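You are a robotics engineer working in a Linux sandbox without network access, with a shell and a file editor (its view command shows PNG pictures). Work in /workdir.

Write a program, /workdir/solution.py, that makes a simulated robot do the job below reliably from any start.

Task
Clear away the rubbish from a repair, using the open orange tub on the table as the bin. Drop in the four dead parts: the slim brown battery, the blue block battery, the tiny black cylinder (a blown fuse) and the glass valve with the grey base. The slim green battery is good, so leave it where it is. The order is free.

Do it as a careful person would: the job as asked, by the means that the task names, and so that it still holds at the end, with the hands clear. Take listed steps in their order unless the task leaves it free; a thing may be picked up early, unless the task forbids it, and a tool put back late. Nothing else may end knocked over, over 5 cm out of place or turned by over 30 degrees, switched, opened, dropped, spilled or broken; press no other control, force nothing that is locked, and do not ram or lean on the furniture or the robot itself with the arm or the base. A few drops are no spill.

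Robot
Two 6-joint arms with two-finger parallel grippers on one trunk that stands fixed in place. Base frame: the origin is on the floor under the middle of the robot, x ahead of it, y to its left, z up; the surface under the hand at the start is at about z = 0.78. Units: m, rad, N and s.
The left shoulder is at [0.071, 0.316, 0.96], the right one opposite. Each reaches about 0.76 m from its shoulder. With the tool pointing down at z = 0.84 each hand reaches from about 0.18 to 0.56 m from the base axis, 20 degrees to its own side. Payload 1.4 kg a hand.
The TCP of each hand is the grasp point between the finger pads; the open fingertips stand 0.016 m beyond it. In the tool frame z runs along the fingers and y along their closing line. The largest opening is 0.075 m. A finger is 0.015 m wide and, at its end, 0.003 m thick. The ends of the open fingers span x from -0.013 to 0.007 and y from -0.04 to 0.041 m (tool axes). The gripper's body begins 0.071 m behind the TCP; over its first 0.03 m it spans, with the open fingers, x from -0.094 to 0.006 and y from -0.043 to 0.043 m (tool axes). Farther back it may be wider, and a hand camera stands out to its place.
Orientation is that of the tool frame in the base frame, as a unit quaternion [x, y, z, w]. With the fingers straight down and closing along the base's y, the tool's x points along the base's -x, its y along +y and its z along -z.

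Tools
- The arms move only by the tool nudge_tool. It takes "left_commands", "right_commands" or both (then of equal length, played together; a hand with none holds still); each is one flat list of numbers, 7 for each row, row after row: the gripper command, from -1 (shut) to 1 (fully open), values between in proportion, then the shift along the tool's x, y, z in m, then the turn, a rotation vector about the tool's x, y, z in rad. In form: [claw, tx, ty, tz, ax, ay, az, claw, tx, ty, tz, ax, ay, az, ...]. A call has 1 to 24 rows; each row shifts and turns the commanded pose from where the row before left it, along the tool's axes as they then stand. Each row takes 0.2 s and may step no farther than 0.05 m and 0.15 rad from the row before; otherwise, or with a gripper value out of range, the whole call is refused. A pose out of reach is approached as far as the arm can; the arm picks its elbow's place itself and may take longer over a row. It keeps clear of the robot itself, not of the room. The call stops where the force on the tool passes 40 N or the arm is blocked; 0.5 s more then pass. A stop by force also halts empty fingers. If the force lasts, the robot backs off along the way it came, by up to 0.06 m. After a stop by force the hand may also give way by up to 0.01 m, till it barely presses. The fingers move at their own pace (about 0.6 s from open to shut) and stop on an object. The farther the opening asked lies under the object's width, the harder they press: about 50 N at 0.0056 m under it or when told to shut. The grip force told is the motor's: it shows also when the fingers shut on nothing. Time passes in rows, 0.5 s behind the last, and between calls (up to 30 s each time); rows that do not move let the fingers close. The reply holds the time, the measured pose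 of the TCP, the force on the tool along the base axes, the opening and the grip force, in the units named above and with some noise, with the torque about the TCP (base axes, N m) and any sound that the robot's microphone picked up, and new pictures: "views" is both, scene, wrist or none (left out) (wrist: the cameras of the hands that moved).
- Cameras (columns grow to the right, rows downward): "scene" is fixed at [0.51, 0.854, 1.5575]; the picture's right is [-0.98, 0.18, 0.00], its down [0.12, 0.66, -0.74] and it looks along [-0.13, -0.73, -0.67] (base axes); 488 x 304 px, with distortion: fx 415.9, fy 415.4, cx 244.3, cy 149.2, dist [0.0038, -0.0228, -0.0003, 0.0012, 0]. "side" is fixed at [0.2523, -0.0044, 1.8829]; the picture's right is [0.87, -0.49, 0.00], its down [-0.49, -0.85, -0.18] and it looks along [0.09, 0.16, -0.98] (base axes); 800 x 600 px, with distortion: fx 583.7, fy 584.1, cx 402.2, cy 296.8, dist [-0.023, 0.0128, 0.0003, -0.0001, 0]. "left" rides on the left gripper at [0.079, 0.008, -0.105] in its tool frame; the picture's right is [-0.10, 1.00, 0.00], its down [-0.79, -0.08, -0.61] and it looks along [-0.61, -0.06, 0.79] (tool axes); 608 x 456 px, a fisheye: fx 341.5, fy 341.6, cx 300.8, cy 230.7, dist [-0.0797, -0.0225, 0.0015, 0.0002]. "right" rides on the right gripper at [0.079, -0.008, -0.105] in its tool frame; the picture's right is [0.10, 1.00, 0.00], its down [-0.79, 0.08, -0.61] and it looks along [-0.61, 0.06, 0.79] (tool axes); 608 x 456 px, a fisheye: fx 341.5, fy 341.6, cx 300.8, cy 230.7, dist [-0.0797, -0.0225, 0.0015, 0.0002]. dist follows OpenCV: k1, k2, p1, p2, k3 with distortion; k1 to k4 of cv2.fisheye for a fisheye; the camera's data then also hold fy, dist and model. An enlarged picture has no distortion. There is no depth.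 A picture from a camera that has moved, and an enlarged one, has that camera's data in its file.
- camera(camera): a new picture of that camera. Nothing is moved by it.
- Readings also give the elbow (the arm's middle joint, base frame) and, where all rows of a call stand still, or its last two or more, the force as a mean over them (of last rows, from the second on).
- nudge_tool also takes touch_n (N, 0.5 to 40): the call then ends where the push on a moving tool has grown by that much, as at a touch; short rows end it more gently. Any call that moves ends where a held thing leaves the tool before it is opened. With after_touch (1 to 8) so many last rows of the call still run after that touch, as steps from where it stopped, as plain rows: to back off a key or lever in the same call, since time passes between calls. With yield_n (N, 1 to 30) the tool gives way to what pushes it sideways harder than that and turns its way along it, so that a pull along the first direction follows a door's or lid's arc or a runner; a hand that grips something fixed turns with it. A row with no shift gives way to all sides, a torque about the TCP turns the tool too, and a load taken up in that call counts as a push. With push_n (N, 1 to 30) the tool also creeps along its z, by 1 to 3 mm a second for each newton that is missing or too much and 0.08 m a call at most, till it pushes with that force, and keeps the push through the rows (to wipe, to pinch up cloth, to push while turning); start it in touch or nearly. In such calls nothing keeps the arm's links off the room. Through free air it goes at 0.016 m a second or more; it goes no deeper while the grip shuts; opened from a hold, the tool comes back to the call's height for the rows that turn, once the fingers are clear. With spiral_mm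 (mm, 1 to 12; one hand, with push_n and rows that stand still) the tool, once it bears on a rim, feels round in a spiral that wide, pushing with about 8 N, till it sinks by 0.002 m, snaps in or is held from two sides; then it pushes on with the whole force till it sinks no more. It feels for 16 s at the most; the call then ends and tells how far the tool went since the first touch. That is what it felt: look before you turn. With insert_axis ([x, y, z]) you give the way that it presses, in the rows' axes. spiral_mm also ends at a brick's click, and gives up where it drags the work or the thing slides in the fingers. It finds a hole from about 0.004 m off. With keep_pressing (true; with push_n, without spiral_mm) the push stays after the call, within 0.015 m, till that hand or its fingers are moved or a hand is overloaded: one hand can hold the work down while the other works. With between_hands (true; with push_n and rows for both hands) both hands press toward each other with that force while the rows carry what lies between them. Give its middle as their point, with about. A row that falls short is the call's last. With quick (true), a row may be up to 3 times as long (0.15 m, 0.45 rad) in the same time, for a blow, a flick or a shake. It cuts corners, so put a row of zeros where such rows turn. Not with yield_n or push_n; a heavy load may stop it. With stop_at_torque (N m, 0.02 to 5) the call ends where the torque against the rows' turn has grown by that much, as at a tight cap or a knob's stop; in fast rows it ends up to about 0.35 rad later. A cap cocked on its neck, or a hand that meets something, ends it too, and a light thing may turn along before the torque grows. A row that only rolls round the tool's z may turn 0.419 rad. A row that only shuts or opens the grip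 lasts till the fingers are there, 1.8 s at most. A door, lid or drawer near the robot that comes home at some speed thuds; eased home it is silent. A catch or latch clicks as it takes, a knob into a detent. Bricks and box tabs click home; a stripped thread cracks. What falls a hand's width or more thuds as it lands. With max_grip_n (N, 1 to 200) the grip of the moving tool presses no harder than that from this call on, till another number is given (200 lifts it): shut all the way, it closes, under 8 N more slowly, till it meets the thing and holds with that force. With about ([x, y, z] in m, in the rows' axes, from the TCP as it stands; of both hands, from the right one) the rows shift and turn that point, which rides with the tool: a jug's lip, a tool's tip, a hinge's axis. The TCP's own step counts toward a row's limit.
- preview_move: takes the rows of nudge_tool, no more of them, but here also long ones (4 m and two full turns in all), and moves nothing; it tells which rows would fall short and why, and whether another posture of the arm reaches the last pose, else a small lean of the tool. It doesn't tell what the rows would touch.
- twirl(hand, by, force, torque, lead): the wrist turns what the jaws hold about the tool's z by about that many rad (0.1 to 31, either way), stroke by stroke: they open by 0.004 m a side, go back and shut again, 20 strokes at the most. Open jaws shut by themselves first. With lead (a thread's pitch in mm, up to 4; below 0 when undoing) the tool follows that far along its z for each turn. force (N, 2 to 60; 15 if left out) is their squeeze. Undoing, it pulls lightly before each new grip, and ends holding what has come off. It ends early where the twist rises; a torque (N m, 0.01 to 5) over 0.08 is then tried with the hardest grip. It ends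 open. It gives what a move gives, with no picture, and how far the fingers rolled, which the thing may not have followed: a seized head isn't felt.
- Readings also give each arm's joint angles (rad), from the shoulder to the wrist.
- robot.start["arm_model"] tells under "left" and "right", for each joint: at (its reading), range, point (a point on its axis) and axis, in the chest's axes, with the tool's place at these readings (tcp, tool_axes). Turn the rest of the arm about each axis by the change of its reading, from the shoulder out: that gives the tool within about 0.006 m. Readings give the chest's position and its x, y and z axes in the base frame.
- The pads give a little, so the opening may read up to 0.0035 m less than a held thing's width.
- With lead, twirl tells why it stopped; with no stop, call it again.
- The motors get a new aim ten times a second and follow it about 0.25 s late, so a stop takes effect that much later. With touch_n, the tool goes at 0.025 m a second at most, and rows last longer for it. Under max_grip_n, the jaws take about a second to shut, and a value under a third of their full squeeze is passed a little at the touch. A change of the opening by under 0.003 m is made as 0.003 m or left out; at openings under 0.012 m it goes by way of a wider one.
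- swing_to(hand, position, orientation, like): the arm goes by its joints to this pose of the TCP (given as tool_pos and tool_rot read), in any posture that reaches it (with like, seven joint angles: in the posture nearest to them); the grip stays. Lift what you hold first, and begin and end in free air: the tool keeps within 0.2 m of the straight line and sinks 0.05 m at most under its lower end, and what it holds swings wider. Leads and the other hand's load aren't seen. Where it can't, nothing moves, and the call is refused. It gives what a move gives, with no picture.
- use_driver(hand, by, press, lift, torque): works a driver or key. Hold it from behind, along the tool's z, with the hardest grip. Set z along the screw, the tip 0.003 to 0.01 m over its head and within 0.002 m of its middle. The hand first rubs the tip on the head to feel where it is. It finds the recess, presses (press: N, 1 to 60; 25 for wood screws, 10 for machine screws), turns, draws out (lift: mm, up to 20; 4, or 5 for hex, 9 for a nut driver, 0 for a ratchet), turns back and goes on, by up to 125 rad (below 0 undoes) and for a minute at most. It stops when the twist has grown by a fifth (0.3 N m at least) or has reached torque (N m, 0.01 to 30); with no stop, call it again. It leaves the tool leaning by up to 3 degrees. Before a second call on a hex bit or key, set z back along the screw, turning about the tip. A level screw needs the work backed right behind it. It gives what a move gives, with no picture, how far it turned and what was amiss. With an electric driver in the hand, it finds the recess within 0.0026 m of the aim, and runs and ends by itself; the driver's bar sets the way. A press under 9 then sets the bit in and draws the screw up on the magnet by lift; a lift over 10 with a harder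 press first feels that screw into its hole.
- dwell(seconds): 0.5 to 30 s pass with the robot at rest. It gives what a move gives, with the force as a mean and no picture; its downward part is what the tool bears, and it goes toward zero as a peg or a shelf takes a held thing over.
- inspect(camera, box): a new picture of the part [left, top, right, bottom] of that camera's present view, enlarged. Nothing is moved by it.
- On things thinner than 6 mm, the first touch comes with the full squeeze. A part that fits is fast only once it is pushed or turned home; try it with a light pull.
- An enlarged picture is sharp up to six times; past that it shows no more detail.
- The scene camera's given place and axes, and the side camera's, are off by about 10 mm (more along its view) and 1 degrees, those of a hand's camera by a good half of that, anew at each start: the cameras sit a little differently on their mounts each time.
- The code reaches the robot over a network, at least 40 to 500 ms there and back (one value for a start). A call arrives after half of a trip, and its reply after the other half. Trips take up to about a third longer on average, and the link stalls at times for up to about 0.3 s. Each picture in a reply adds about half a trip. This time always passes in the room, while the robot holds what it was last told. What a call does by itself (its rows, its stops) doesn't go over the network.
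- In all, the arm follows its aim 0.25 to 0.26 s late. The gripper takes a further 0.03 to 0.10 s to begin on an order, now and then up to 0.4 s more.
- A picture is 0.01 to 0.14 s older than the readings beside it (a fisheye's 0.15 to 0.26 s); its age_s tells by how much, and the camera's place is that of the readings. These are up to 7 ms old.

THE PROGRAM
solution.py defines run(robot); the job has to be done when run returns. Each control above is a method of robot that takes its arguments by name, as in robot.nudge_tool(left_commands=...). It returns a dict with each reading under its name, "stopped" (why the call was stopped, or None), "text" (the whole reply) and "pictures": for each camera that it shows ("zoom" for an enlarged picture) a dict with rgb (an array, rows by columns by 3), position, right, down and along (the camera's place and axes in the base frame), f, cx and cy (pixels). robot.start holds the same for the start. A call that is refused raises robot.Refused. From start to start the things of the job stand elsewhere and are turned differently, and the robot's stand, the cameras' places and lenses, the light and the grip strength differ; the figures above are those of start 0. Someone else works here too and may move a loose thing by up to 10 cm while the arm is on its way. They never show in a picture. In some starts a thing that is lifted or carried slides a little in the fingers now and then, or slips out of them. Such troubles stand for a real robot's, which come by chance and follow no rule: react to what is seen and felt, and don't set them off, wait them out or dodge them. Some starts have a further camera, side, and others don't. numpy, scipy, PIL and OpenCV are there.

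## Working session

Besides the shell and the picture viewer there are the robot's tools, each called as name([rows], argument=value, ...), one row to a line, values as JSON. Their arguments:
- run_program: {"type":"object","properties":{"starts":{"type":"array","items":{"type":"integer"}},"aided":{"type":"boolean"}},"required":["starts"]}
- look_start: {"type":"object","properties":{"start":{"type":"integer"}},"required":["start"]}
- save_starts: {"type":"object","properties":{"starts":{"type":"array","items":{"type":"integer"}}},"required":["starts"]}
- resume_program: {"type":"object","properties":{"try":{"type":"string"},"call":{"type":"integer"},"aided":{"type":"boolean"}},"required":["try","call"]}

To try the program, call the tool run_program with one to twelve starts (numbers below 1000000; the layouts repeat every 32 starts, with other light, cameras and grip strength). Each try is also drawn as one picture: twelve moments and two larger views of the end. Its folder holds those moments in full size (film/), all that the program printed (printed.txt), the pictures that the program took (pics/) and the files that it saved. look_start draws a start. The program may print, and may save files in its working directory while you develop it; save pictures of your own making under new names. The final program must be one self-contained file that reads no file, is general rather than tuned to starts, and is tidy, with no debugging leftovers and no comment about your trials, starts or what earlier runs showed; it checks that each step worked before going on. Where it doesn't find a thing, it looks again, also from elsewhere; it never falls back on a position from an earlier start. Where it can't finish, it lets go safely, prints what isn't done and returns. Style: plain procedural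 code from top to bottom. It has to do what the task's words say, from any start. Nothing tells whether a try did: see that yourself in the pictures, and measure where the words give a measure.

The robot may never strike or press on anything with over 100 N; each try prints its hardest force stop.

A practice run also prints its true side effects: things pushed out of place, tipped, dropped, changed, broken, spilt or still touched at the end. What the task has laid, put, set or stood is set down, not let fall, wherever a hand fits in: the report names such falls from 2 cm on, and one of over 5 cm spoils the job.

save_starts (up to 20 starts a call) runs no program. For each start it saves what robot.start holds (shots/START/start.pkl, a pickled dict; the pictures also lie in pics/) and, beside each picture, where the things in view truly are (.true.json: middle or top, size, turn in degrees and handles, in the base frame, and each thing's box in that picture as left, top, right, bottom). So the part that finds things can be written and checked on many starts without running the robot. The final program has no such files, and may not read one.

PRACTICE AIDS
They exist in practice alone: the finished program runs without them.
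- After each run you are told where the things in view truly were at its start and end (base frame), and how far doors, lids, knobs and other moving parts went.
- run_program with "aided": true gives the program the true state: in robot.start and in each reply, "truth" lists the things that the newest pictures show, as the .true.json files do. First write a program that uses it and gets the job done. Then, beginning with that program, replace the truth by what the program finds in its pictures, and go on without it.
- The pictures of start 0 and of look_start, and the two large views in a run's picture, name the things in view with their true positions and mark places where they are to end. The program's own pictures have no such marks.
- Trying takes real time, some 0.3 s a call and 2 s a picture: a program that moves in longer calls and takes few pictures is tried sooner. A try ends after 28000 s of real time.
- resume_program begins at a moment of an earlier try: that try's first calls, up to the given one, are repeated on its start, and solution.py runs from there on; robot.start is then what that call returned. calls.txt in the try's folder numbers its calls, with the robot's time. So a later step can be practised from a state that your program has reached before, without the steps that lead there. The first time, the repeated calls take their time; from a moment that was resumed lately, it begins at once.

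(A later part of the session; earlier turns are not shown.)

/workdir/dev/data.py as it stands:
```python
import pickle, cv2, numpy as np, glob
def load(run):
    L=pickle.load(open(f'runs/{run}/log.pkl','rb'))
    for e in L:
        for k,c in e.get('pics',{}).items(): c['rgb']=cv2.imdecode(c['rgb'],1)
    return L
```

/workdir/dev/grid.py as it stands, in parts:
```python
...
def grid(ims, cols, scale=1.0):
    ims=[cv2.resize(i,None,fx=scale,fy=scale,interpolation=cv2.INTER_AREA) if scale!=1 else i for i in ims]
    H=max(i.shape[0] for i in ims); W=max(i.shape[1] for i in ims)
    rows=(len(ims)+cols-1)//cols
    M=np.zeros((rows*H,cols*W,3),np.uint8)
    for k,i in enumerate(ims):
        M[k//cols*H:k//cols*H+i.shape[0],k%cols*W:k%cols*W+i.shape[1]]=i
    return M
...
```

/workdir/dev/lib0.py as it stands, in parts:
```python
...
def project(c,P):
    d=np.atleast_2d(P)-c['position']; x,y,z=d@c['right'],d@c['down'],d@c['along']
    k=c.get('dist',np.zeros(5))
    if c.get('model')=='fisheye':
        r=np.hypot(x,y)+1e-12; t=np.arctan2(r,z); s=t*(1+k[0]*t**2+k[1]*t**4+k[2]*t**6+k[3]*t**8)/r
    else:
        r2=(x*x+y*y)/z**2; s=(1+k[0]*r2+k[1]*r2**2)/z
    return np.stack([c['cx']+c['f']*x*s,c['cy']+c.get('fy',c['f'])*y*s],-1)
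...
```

View /workdir/dev/v.png

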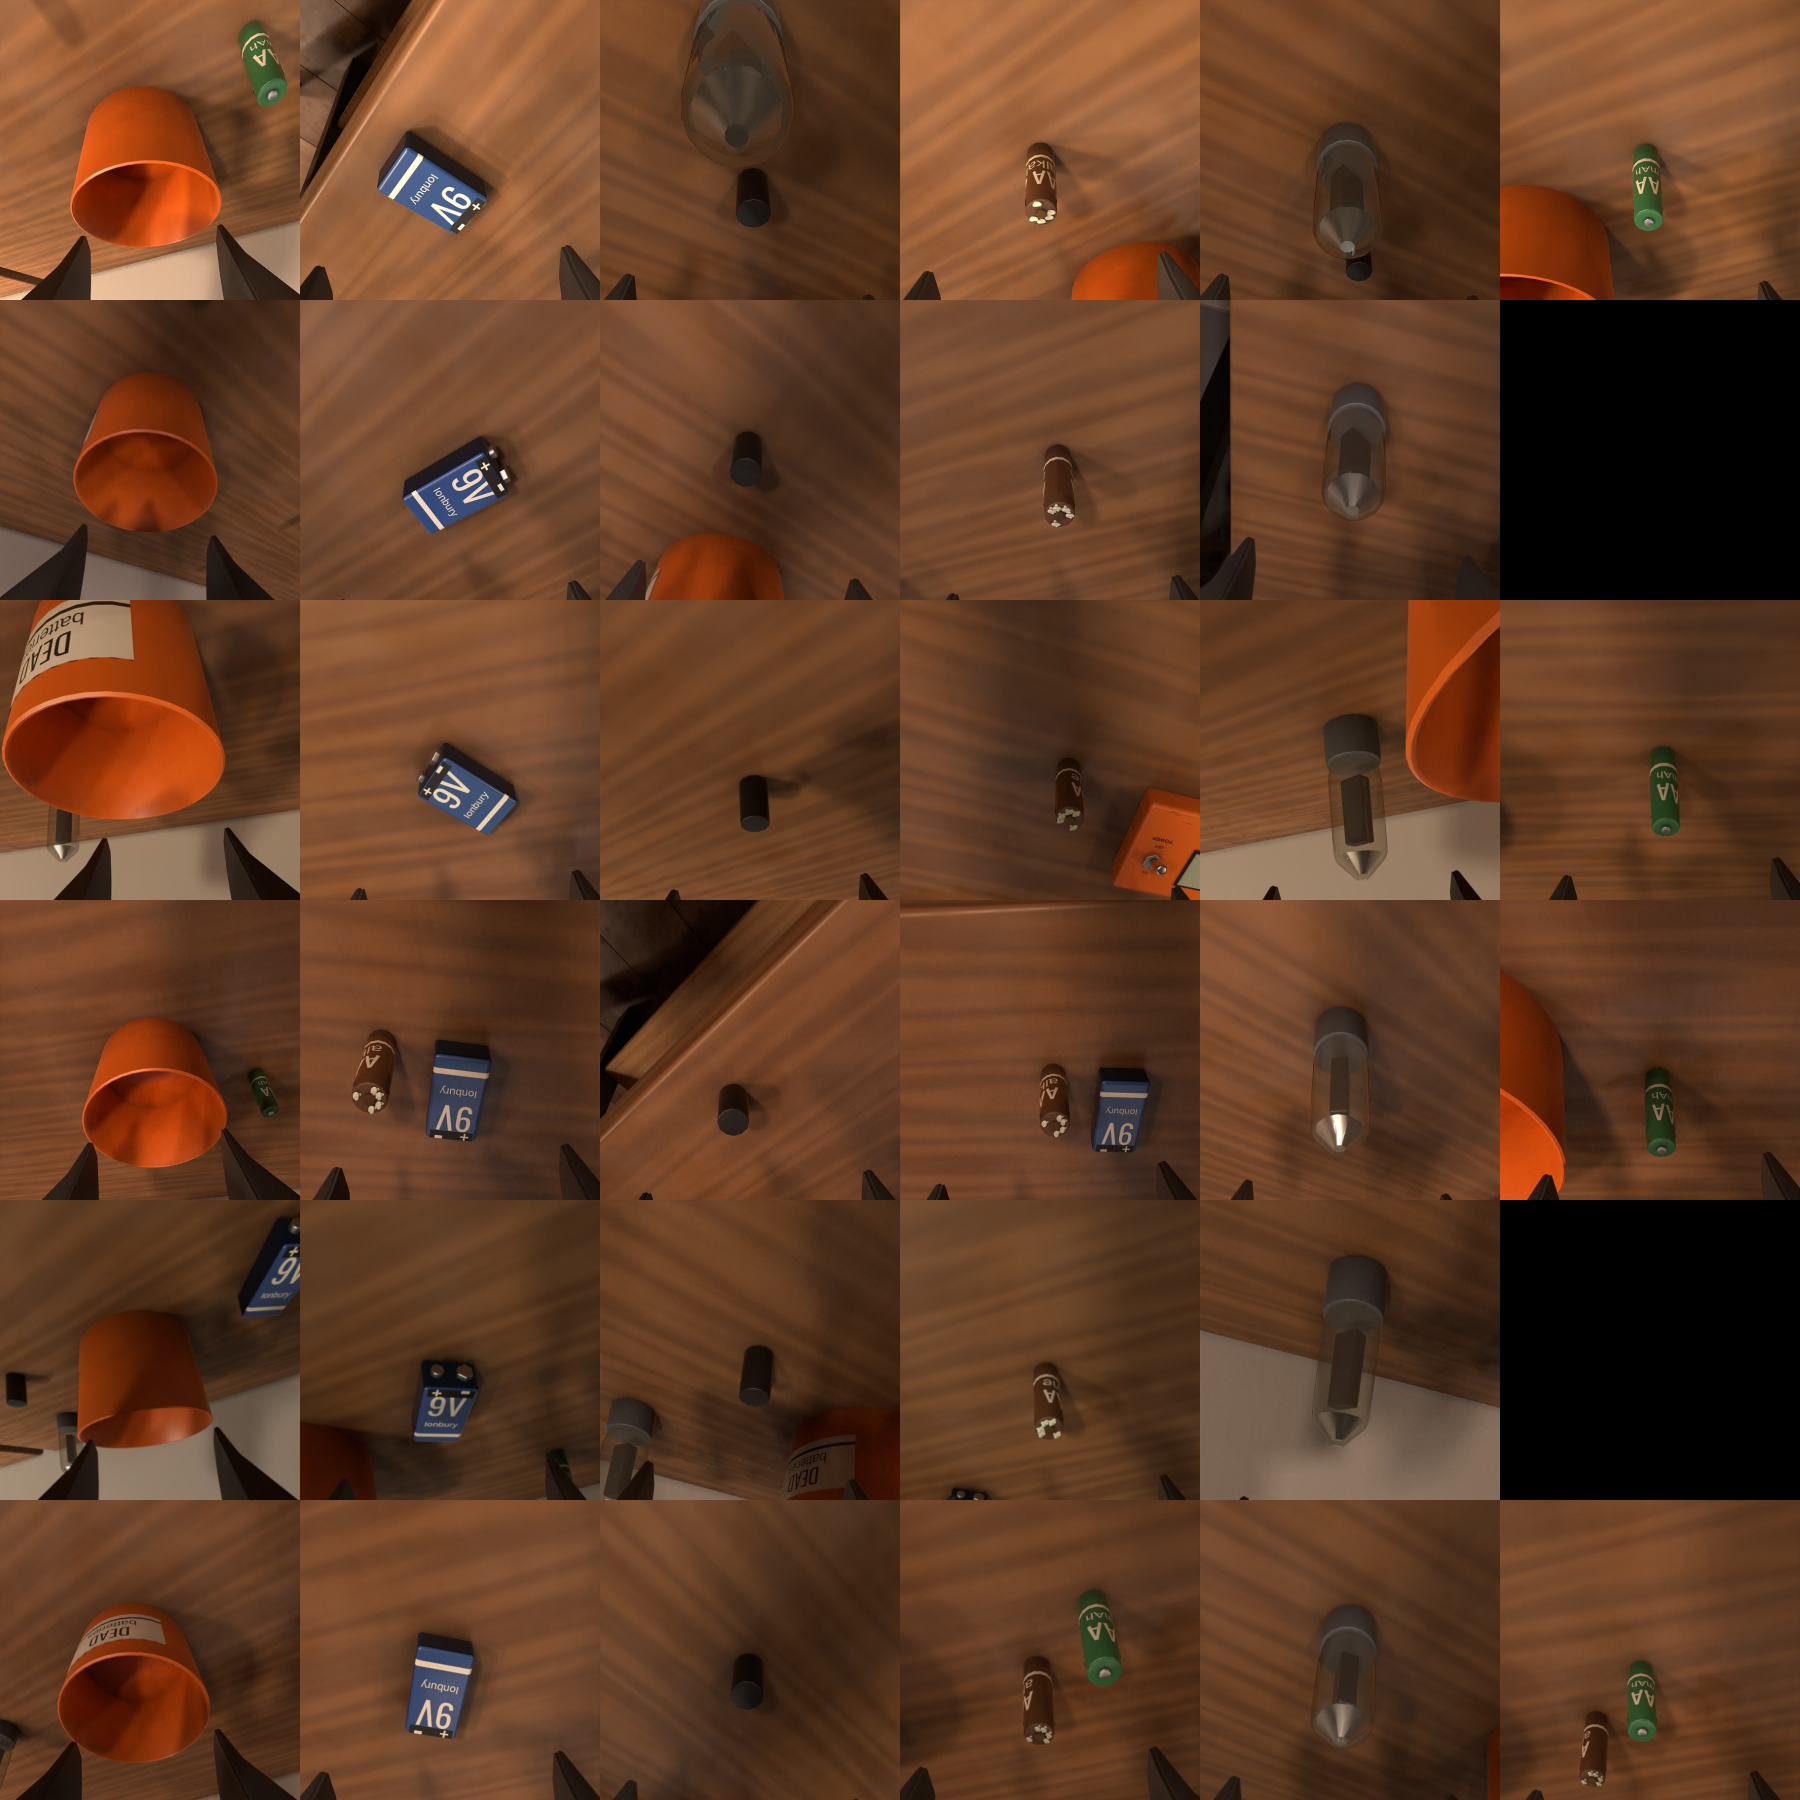

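```bash
cd /workdir; cat > dev/show2.py <<'E'
import sys; sys.path.insert(0,'dev')
from data import *; from grid import grid
exec(open('dev/lib0.py').read())
ims=[]
for s in [int(a) for a in sys.argv[1:]]:
    L=load(f'006_start{s}')
    for e in L:
        if e['tag']!='survey': continue
        c=e['pics'][e['hand']]; im=np.ascontiguousarray(c['rgb'][:,:,::-1])
        for t in e['truth']:
            if 'size' in t:
                a,b=project(c,[[*t['centre'][:2],z] for z in t['foot_top_z']]).astype(int)
                cv2.line(im,a,b,(0,255,255),1); cv2.circle(im,a,2,(0,255,0),-1)
        ims.append(im)
cv2.imwrite('dev/v.png',grid(ims[:9],3))
E
python3 dev/show2.py 23
```

```text
(no output)
```

View /workdir/dev/v.png

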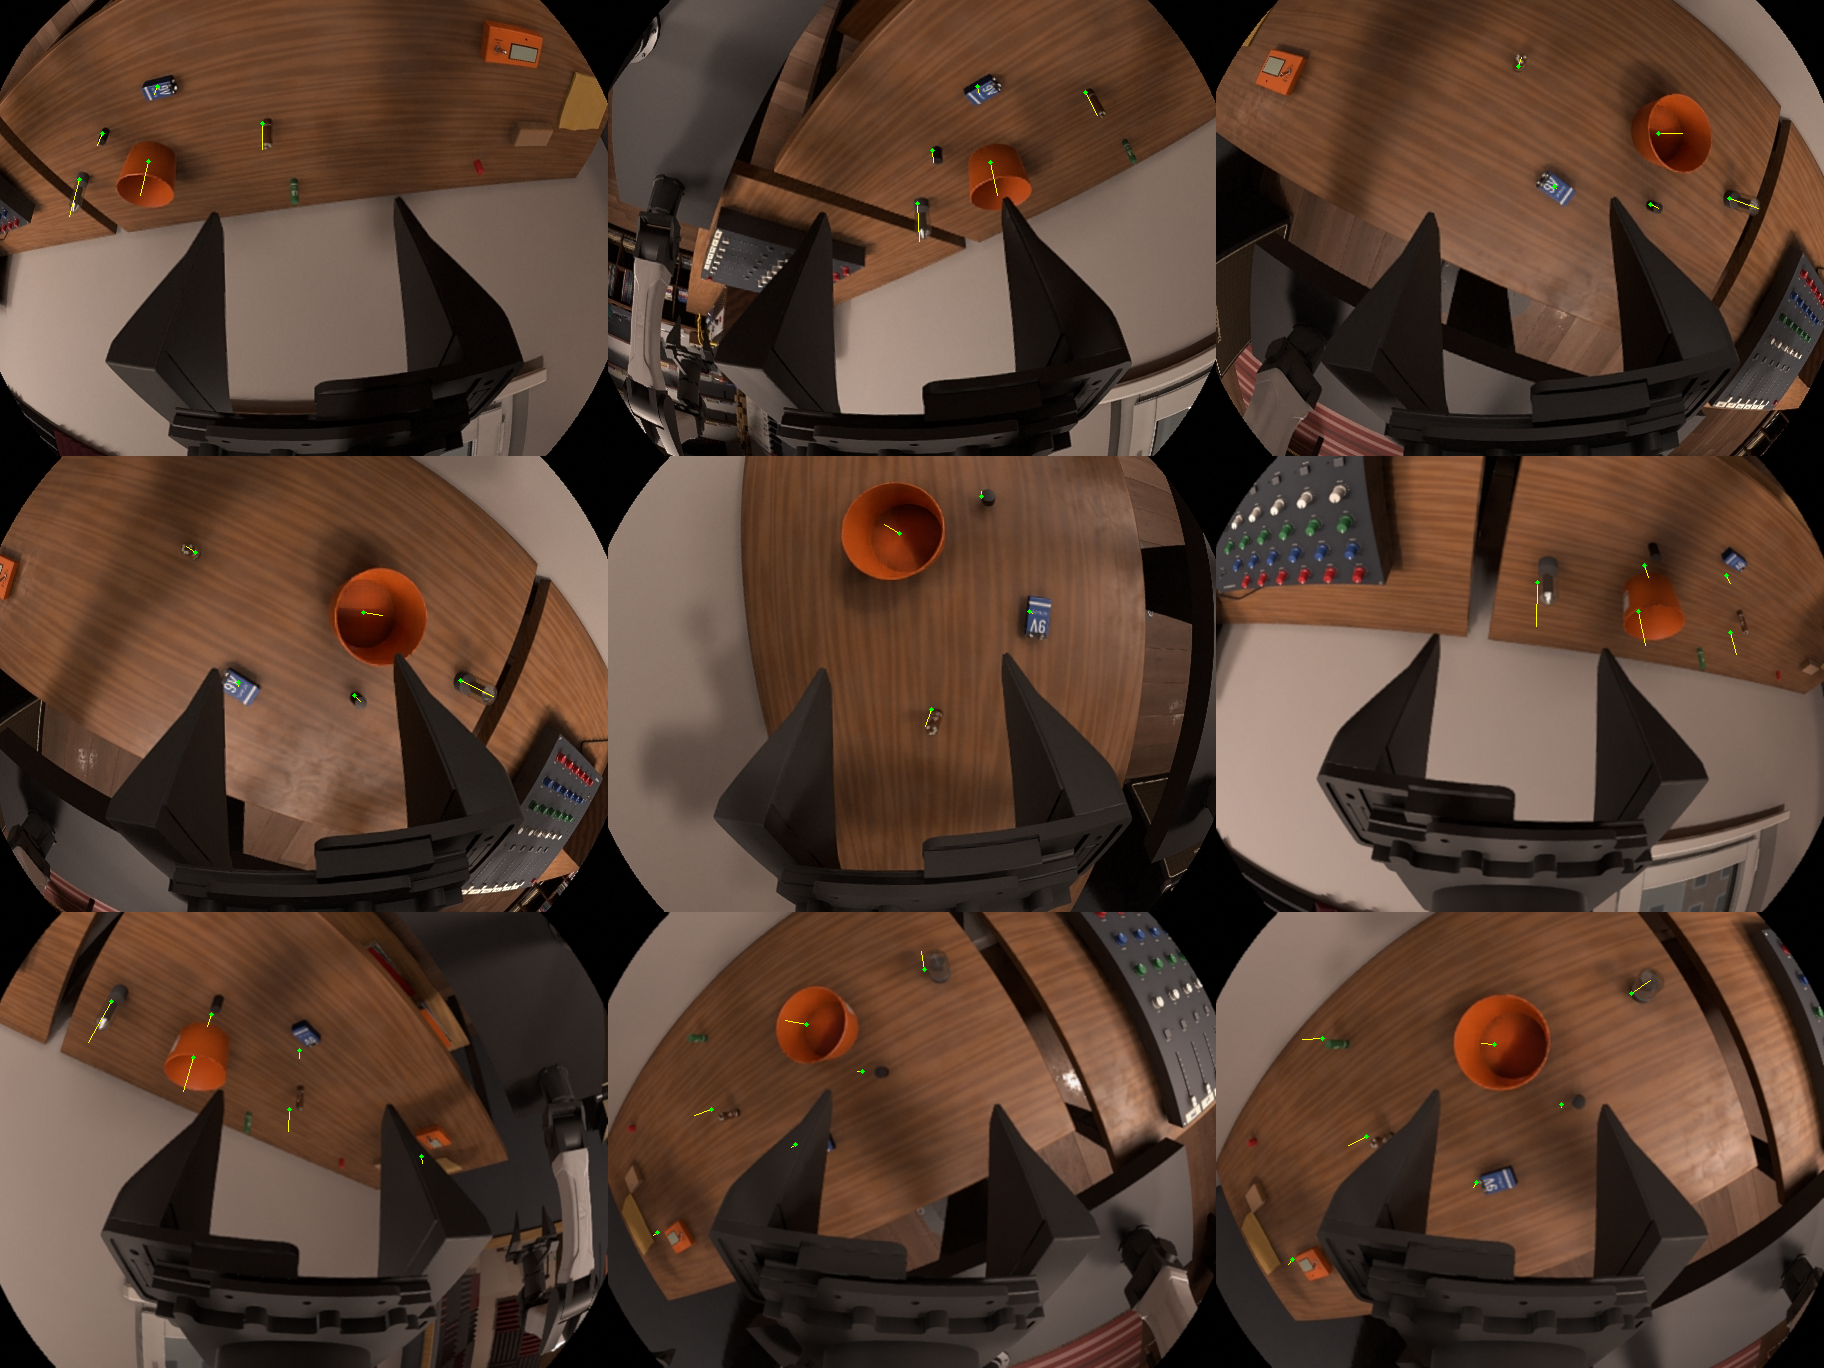

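```bash
cd /workdir
cat > dev/show3.py <<'E'
import sys; sys.path.insert(0,'dev')
from data import *; from grid import grid
ims=[]
for s,n in ((22,'leaked alkaline cell'),(23,'leaked alkaline cell'),(20,'leaked alkaline cell'),(8,'amplifier valve'),(20,'amplifier valve'),(8,'fuse carrier')):
    L=load(f'006_start{s}')
    e=[e for e in L if e['tag']=='hoverz' and e['name']==n and e['back']==0.06 and e['pics']][0]
    rgb=cv2.resize(e['pics']['zoom']['rgb'],(300,300),interpolation=cv2.INTER_AREA)
    g=np.log(cv2.GaussianBlur(rgb.astype(np.float32),(0,0),0.7)+4)
    ch=[g[...,1],g[...,0]-g[...,1],g[...,2]-g[...,1], g[...,0]-g[...,2], g[...,0]+g[...,2]-2*g[...,1]]
    print(s,n,[round(float(np.median(c)),2) for c in ch],np.median(rgb,(0,1)))
    ims.append(rgb[:,:,::-1])
    for c,k in zip(ch,(130,400,400,250,400)):
        ims.append(cv2.cvtColor(np.clip(128+k*(c-np.median(c)),0,255).astype(np.uint8),cv2.COLOR_GRAY2BGR))
cv2.imwrite('dev/v.png',grid(ims,6,0.8))
E
python3 dev/show3.py
```

```text
22 leaked alkaline cell [4.08, 0.46, -0.44, 0.9, 0.01] [91. 55. 33.]
23 leaked alkaline cell [4.35, 0.43, -0.42, 0.85, 0.02] [116.  74.  47.]
20 leaked alkaline cell [4.19, 0.42, -0.5, 0.92, -0.08] [97. 62. 36.]
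8 amplifier valve [4.09, 0.48, -0.54, 1.02, -0.06] [90. 56. 33.]
20 amplifier valve [4.14, 0.34, -0.35, 0.69, -0.01] [94. 59. 35.]
8 fuse carrier [4.01, 0.47, -0.52, 0.99, -0.05] [80. 51. 31.]
```

View /workdir/dev/v.png

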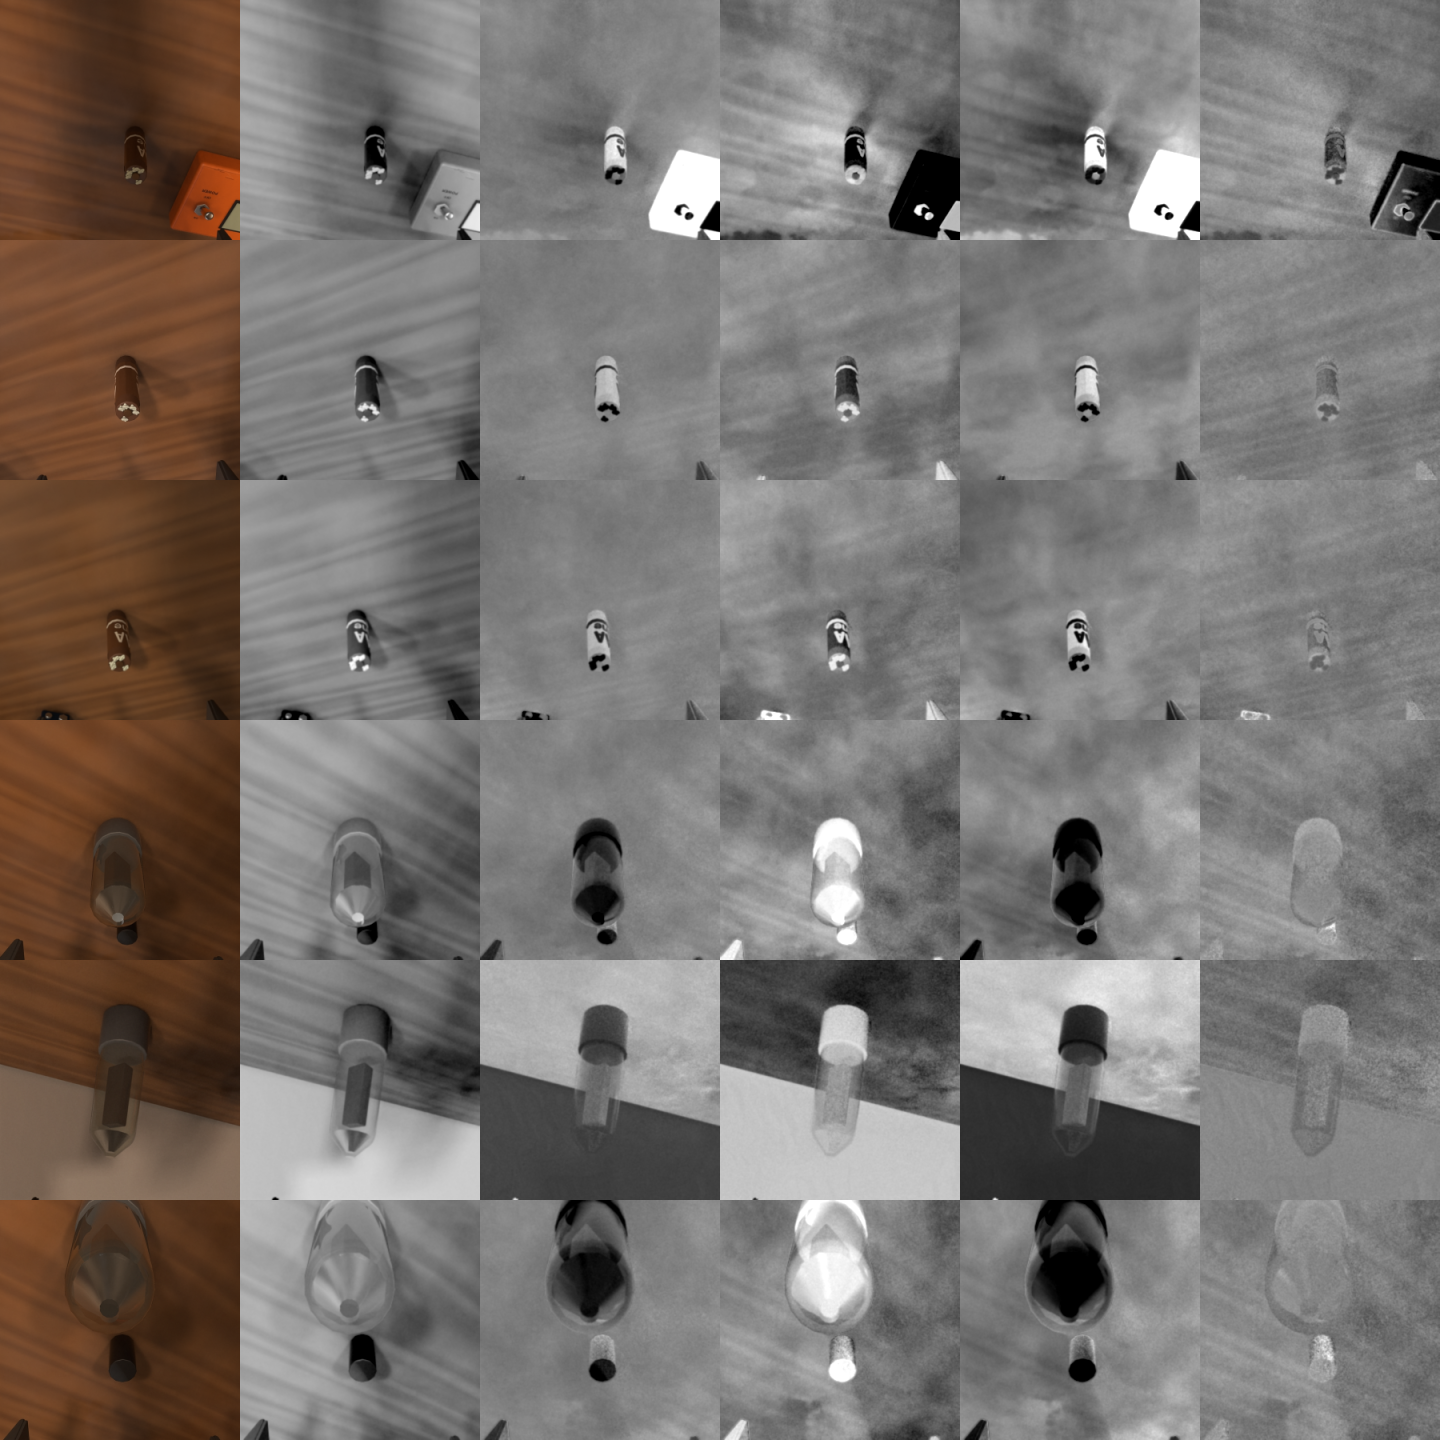

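```bash
cd /workdir
cat > dev/vis0.py <<'E'
from scipy.optimize import least_squares
from scipy.ndimage import map_coordinates
def turned(*rings):
    t=np.linspace(0,2*np.pi,32,endpoint=False)
    return np.concatenate([np.stack([r*np.cos(t),r*np.sin(t),0*t+z],1) for r,z in rings])
def block(x,y,z): return np.array([[a,b,c] for a in x for b in y for c in z])
SH={'fuse carrier':turned((0.008,-0.013),(0.008,0.013)),
 'leaked alkaline cell':turned((0.0071,-0.025),(0.0071,0.0245)),
 'rechargeable cell':turned((0.0071,-0.025),(0.0071,0.0245)),
 'amplifier valve':turned((0.0155,-0.042),(0.0155,-0.018),(0.014,0.028),(0.003,0.042)),
 'dead battery tub':turned((0.043,-0.035),(0.0512,0.035)),
 '9V battery':block((-0.013,0.013),(-0.024,0.021),(-0.0085,0.0085))}
def ramp(x,lo,hi): return np.clip((x-lo)/(hi-lo),0,1)
def channels(rgb,blur=1.0):
    g=np.log(cv2.GaussianBlur(rgb.astype(np.float32),(0,0),blur)+4)
    return np.dstack([g[...,1],g[...,0]-g[...,1],g[...,2]-g[...,1]])
def versus_wood(lab,reach):
    small=cv2.resize(lab,None,fx=0.25,fy=0.25,interpolation=cv2.INTER_AREA)
    wood=(small[...,1]>0.27)&(small[...,1]<0.68)&(small[...,2]<-0.2)&(small[...,2]>-0.9)
    ref=np.median(small[wood],0) if wood.sum()>50 else np.array([4.3,0.45,-0.45],np.float32)
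    back=ref
    for tol in (0.12,0.07):
        d=small-back
        w=((abs(d[...,1])<tol)&(d[...,0]>-0.9)&(abs(d[...,2])<0.3)).astype(np.float32)[...,None]
        back=(cv2.GaussianBlur(small*w,(0,0),reach/4)+0.01*ref)/(cv2.GaussianBlur(w,(0,0),reach/4)[...,None]+0.01)
    return lab-cv2.resize(back,lab.shape[1::-1])
def outline(c,P,n=64):
    uv=project(c,P); idx=cv2.convexHull(uv.astype(np.float32),returnPoints=False)[:,0]
    idx=np.append(idx,idx[0]); seg=np.diff(uv[idx],axis=0); ln=np.linalg.norm(seg,axis=1)+1e-9
    s=np.concatenate([[0],np.cumsum(ln)]); at=(np.arange(n)+0.5)/n*s[-1]
    k=np.searchsorted(s,at)-1; t=((at-s[k])/ln[k])[:,None]
    X=P[idx[k]]*(1-t)+P[idx[k+1]]*t
    N=np.stack([seg[k,1],-seg[k,0]],1)/ln[k,None]
    return X,N
def sample(im,uv):
    return cv2.remap(im,uv[...,0].astype(np.float32),uv[...,1].astype(np.float32),cv2.INTER_LINEAR,borderMode=cv2.BORDER_REPLICATE)
def pinhole(c,P,rad,size=300):
    a=P-c['position']; dist=np.linalg.norm(a); a/=dist
    r=np.cross(c['down'],a); r/=np.linalg.norm(r); d=np.cross(a,r); f=size/2*dist/rad
    u,v=np.meshgrid(np.arange(size)-size/2,np.arange(size)-size/2)
    X=c['position']+a+(u[...,None]*r+v[...,None]*d)/f
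    uv=project(c,X.reshape(-1,3)).reshape(size,size,2)
    return dict(position=c['position'],right=r,down=d,along=a,f=f,cx=size/2,cy=size/2,rgb=cv2.remap(c['rgb'],uv[...,0].astype(np.float32),uv[...,1].astype(np.float32),cv2.INTER_CUBIC))
def colours(d):
    l,a,b=d[...,0],d[...,1],d[...,2]
    odd=np.maximum(ramp(abs(a),0.04,0.11),ramp(-l,0.45,0.8))
    return odd,{'dead battery tub':ramp(a,0.2,0.35),'9V battery':ramp(-a,0.45,0.65)*ramp(b,0.5,0.7),'rechargeable cell':ramp(-a,0.45,0.65)*ramp(-b,-0.5,-0.3),
      'fuse carrier':ramp(-l,0.4,0.7)*ramp(-a,-0.1,0.0),'amplifier valve':ramp(-a,0.06,0.15)*ramp(l,-0.9,-0.6)*ramp(a,-0.6,-0.45),
      'leaked alkaline cell':ramp(a,0.04,0.1)*ramp(-a,-0.4,-0.3)*ramp(-l,0.1,0.25)}
def coarse(c,odd,own,P):
    H,W=odd.shape; best=None; mid=P.mean(0); uv=project(c,P); m=project(c,mid)[0]
    for s in (0.88,0.94,1,1.06,1.13):
        q=(uv-m)*s; pad=max(3,0.002*c['f']/np.linalg.norm(mid-c['position'])); h=int(abs(q).max()+pad+2)
        T=np.zeros((2*h+1,2*h+1),np.uint8); cv2.fillConvexPoly(T,cv2.convexHull(np.round((q+h)*16).astype(np.int32)),1,shift=4)
        dist=cv2.distanceTransform(1-T,cv2.DIST_L2,3); O=((dist>0)&(dist<pad)).astype(np.float32)
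        I=T.astype(np.float32); E=I*(cv2.distanceTransform(T,cv2.DIST_L2,3)<pad)
        f=lambda im,k:cv2.filter2D(im,-1,k/k.sum(),borderType=cv2.BORDER_REPLICATE)
        S=(f(odd,E)-f(odd,O)+f(odd,I))/2*np.minimum(1,f(own,I)/0.35)
        v,u=np.unravel_index(S.argmax(),S.shape)
        if best is None or S[v,u]>best[0]: best=(S[v,u],u,v,s)
    sc,u,v,s=best
    ray=c['along']+(u-c['cx'])/c['f']*c['right']+(v-c['cy'])/c['f']*c['down']
    return sc,c['position']+ray*((mid-c['position'])@c['along'])/s-mid
def refine(c,lab,shape,pos,R,spans=(6,4,2.5,2.5),tilt=0.07):
    w=np.array([1/0.5,1/0.12,1/0.3],np.float32); im=lab*w
    x=np.zeros(6)
    for span in spans:
        Rx=Rot.from_rotvec(x[3:]).as_matrix()@R
        X,N=outline(c,pos+x[:3]+shape@Rx.T); Xo=(X-pos-x[:3])@Rx; uv=project(c,X)
        t=np.arange(-span-1,span+1.01,0.5); prof=sample(im,uv[:,None]+t[None,:,None]*N[:,None])
        g=np.linalg.norm(prof[:,4:]-prof[:,:-4],axis=2); tt=t[2:-2]
        gs=g*np.exp(-0.5*(tt/span)**2); k=np.clip(gs.argmax(1),1,len(tt)-2); i=np.arange(len(k))
        a,b,cc=g[i,k-1],g[i,k],g[i,k+1]; off=tt[k]+0.5*np.clip(0.5*(a-cc)/np.minimum(a-2*b+cc,-1e-6),-1,1)
        wt=ramp(b,0.2,0.8); tgt=uv+off[:,None]*N
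        def res(x):
            Y=pos+x[:3]+Xo@(Rot.from_rotvec(x[3:]).as_matrix()@R).T
            return np.concatenate([wt*np.sum((project(c,Y)-tgt)*N,1),x[3:5]/tilt,[x[5]/0.5]])
        r=least_squares(res,x,loss='cauchy',f_scale=0.7,x_scale=[.01]*3+[.1]*3); x=r.x
    return pos+x[:3],Rot.from_rotvec(x[3:]).as_matrix()@R,np.mean((abs(r.fun[:-3])<1)*wt)
E
cat > dev/fit1.py <<'E'
import sys; sys.path.insert(0,'dev')
from data import *; from grid import grid
exec(open('dev/lib0.py').read()); exec(open('dev/vis0.py').read())
OBS={}; ims=[]
for s in (8,23,22,10,20,6):
    L=load(f'006_start{s}'); OBS[s]=[]
    for e in L:
        if e['tag'] not in('survey','hoverz','hover') or not e['pics']: continue
        c0=list(e['pics'].values())[0]
        for t in e['truth']:
            n=t['name']
            if n not in SH or (e['tag']=='hoverz' and n!=e['name']) or (e['tag']=='hover' and n==e['name']): continue
            pos=np.array(t['centre']); pos[2]=0.78-SH[n][:,2].min(); R=Rot.from_euler('z',t['yaw'],degrees=True).as_matrix()
            u,v=project(c0,pos)[0]; dist=np.linalg.norm(pos-c0['position'])
            if e['tag']!='hoverz' and (not(50<u<560 and 30<v<215) or dist>0.55): continue
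            rad=np.abs(SH[n]).max()*1.3+0.012+dist*0.08
            c=pinhole(c0,pos,rad,400 if e['tag']=='hoverz' else int(2*rad/dist*341*1.6))
            lab=channels(c['rgb']); d=versus_wood(lab,0.025*c['f']/dist); odd,own=colours(d)
            odd=cv2.morphologyEx(odd,cv2.MORPH_CLOSE,np.ones((3,3)))
            sc,sh=coarse(c,odd,own[n],pos+SH[n]@R.T)
            p,R2,q=refine(c,lab,SH[n],pos+sh,R)
            ray=(pos-c['position'])/dist
            OBS[s].append(dict(tag=e['tag'],hand=e['hand'],name=n,true=pos,est=p,R=R2,Rt=R,sc=sc,q=q,now=e['now'],cam={k:c0[k] for k in('position','right','down','along')}))
            if e['tag']=='hoverz' and e['back']==0.06:
                print(s,e['hand'],n[:12],'sc %.2f q %.2f'%(sc,q),'err',(1000*(p-pos)).round(1),'range %.1f'%(1000*(np.linalg.norm(p-c['position'])-dist)),np.degrees(Rot.from_matrix(R2@R.T).as_rotvec()).round(1))
                im=np.ascontiguousarray(c['rgb'][:,:,::-1]); 
                for u in project(c,outline(c,p+SH[n]@R2.T)[0]): cv2.circle(im,(int(round(u[0])),int(round(u[1]))),1,(0,255,255),-1)
                ims.append(im)
pickle.dump(OBS,open('dev/obs.pkl','wb'))
cv2.imwrite('dev/v.png',grid(ims[:24],6,0.75))
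E
time python3 dev/fit1.py
```

```text
8 left dead battery sc 0.76 q 0.69 err [-5.2 -4.1  5.3] range -5.6 [-1.2 -1.1 -3.9]
8 left 9V battery sc 0.86 q 0.83 err [ -0.3 -11.5  -5.3] range 9.2 [-1.9  1.1 -0.2]
8 left leaked alkal sc 0.72 q 0.71 err [-1.6 -5.   1.4] range -0.4 [-1.7 -2.1  2.2]
8 left rechargeable sc 0.90 q 0.89 err [ 2.3 -3.9 -1.1] range 3.0 [-0.8 -1.4 14.7]
8 right fuse carrier sc 0.90 q 0.92 err [8.5 6.7 0.6] range 5.5 [-2.1  0.7  2.5]
8 right amplifier va sc 0.69 q 0.65 err [4.1 0.8 8.6] range -5.2 [ -0.   -2.5 -17.5]
23 left 9V battery sc 0.83 q 0.86 err [ 8.7 -3.7 -7.2] range 10.8 [1.3 0.8 0.2]
23 left leaked alkal sc 0.74 q 0.70 err [ 5.6  1.2 -5.9] range 7.7 [-1.  -2.7 23.9]
23 right dead battery sc 0.74 q 0.84 err [ -0.8  -1.9 -13.4] range 9.3 [-0.6  4.1  1.9]
23 right fuse carrier sc 0.86 q 0.89 err [  4.1   1.6 -28.5] range 27.1 [-1.8  6.1  0.3]
23 right amplifier va sc 0.71 q 0.62 err [  2.6   1.8 -20.4] range 18.7 [0.1 4.7 4.1]
22 left dead battery sc 0.72 q 0.70 err [13.8  1.1  2.8] range 6.9 [ 0.7 -1.7 13.6]
22 left 9V battery sc 0.86 q 0.75 err [ 17.4   4.9 -15.4] range 21.8 [-3.9 -2.9 -0.3]
22 left fuse carrier sc 0.88 q 0.98 err [ 20.2 -12.4  -3.4] range 21.1 [-0.8 -1.6  2.2]
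22 left leaked alkal sc 0.75 q 0.75 err [ 9.9 11.9 -9.7] range 14.9 [ 1.7 -0.8 19.1]
22 left amplifier va sc 0.55 q 0.17 err [ 1.  24.7 63.1] range -18.2 [ 0.3 14.1  3.4]
22 left rechargeable sc 0.93 q 0.92 err [18.4  5.8 -8. ] range 18.8 [ 1.1 -0.8 -2.9]
10 left dead battery sc 0.84 q 0.75 err [11.7 -2.   6.7] range 3.3 [-1.4 -2.1 -0.8]
10 left 9V battery sc 0.51 q 0.74 err [ 18.8   4.2 -11. ] range 19.6 [ 1.2 -3.4 -0.3]
10 left fuse carrier sc 0.85 q 0.91 err [ 11.  -23.4  -9.6] range 20.6 [-3.3 -2.3  5. ]
10 left leaked alkal sc 0.71 q 0.68 err [ 18.6   1.3 -10.9] range 19.0 [-0.9 -3.4 19. ]
10 left rechargeable sc 0.89 q 0.88 err [20.4  3.2  3.3] range 12.7 [ 0.1 -4.5  3.4]
10 right amplifier va sc 0.57 q 0.59 err [11.3  1.6 -8.5] range 13.5 [  0.   -2.6 -28.3]
20 left dead battery sc 0.63 q 0.84 err [ -1.  -11.4  14.2] range -1.8 [-3.3  0.1 -2.8]
20 left 9V battery sc 0.69 q 0.63 err [ 43.3 -18.2 -14.6] range 46.7 [-6.6 -1.7  1.4]
20 left leaked alkal sc 0.67 q 0.66 err [14.3 -6.2 -5. ] range 13.0 [-2.  -2.5 -9.9]
20 right fuse carrier sc 0.88 q 1.00 err [  8.9   7.9 -10.6] range 15.5 [ 2.5  1.7 -3.2]
20 right amplifier va sc 0.64 q 0.41 err [10.9  4.7 -8.7] range 14.3 [ 3.4 -7.1 -0. ]
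6 left dead battery sc 0.68 q 0.70 err [ -1.5 -14.6   7.9] range -1.5 [-3.  -2.  -1.2]
6 left 9V battery sc 0.72 q 0.74 err [ 10.4 -11.8  -3.5] range 10.1 [ 8.6 13.4 -1. ]
6 left leaked alkal sc 0.78 q 0.76 err [ 7.2 -9.  -0.5] range 6.8 [-1.7 -4.1  4.3]
6 left rechargeable sc 0.84 q 0.88 err [ 8.8 -8.4  0.1] range 6.5 [-0.9 -4.4 -9.5]
6 right fuse carrier sc 0.89 q 0.90 err [  6.5   3.9 -11.1] range 13.4 [-0.9  2.8 -5.4]
6 right amplifier va sc 0.65 q 0.40 err [ 25.9   8.3 -21.9] range 34.1 [0.7 0.4 4.6]
real	0m37.449s
user	0m45.195s
sys	0m0.425s
```

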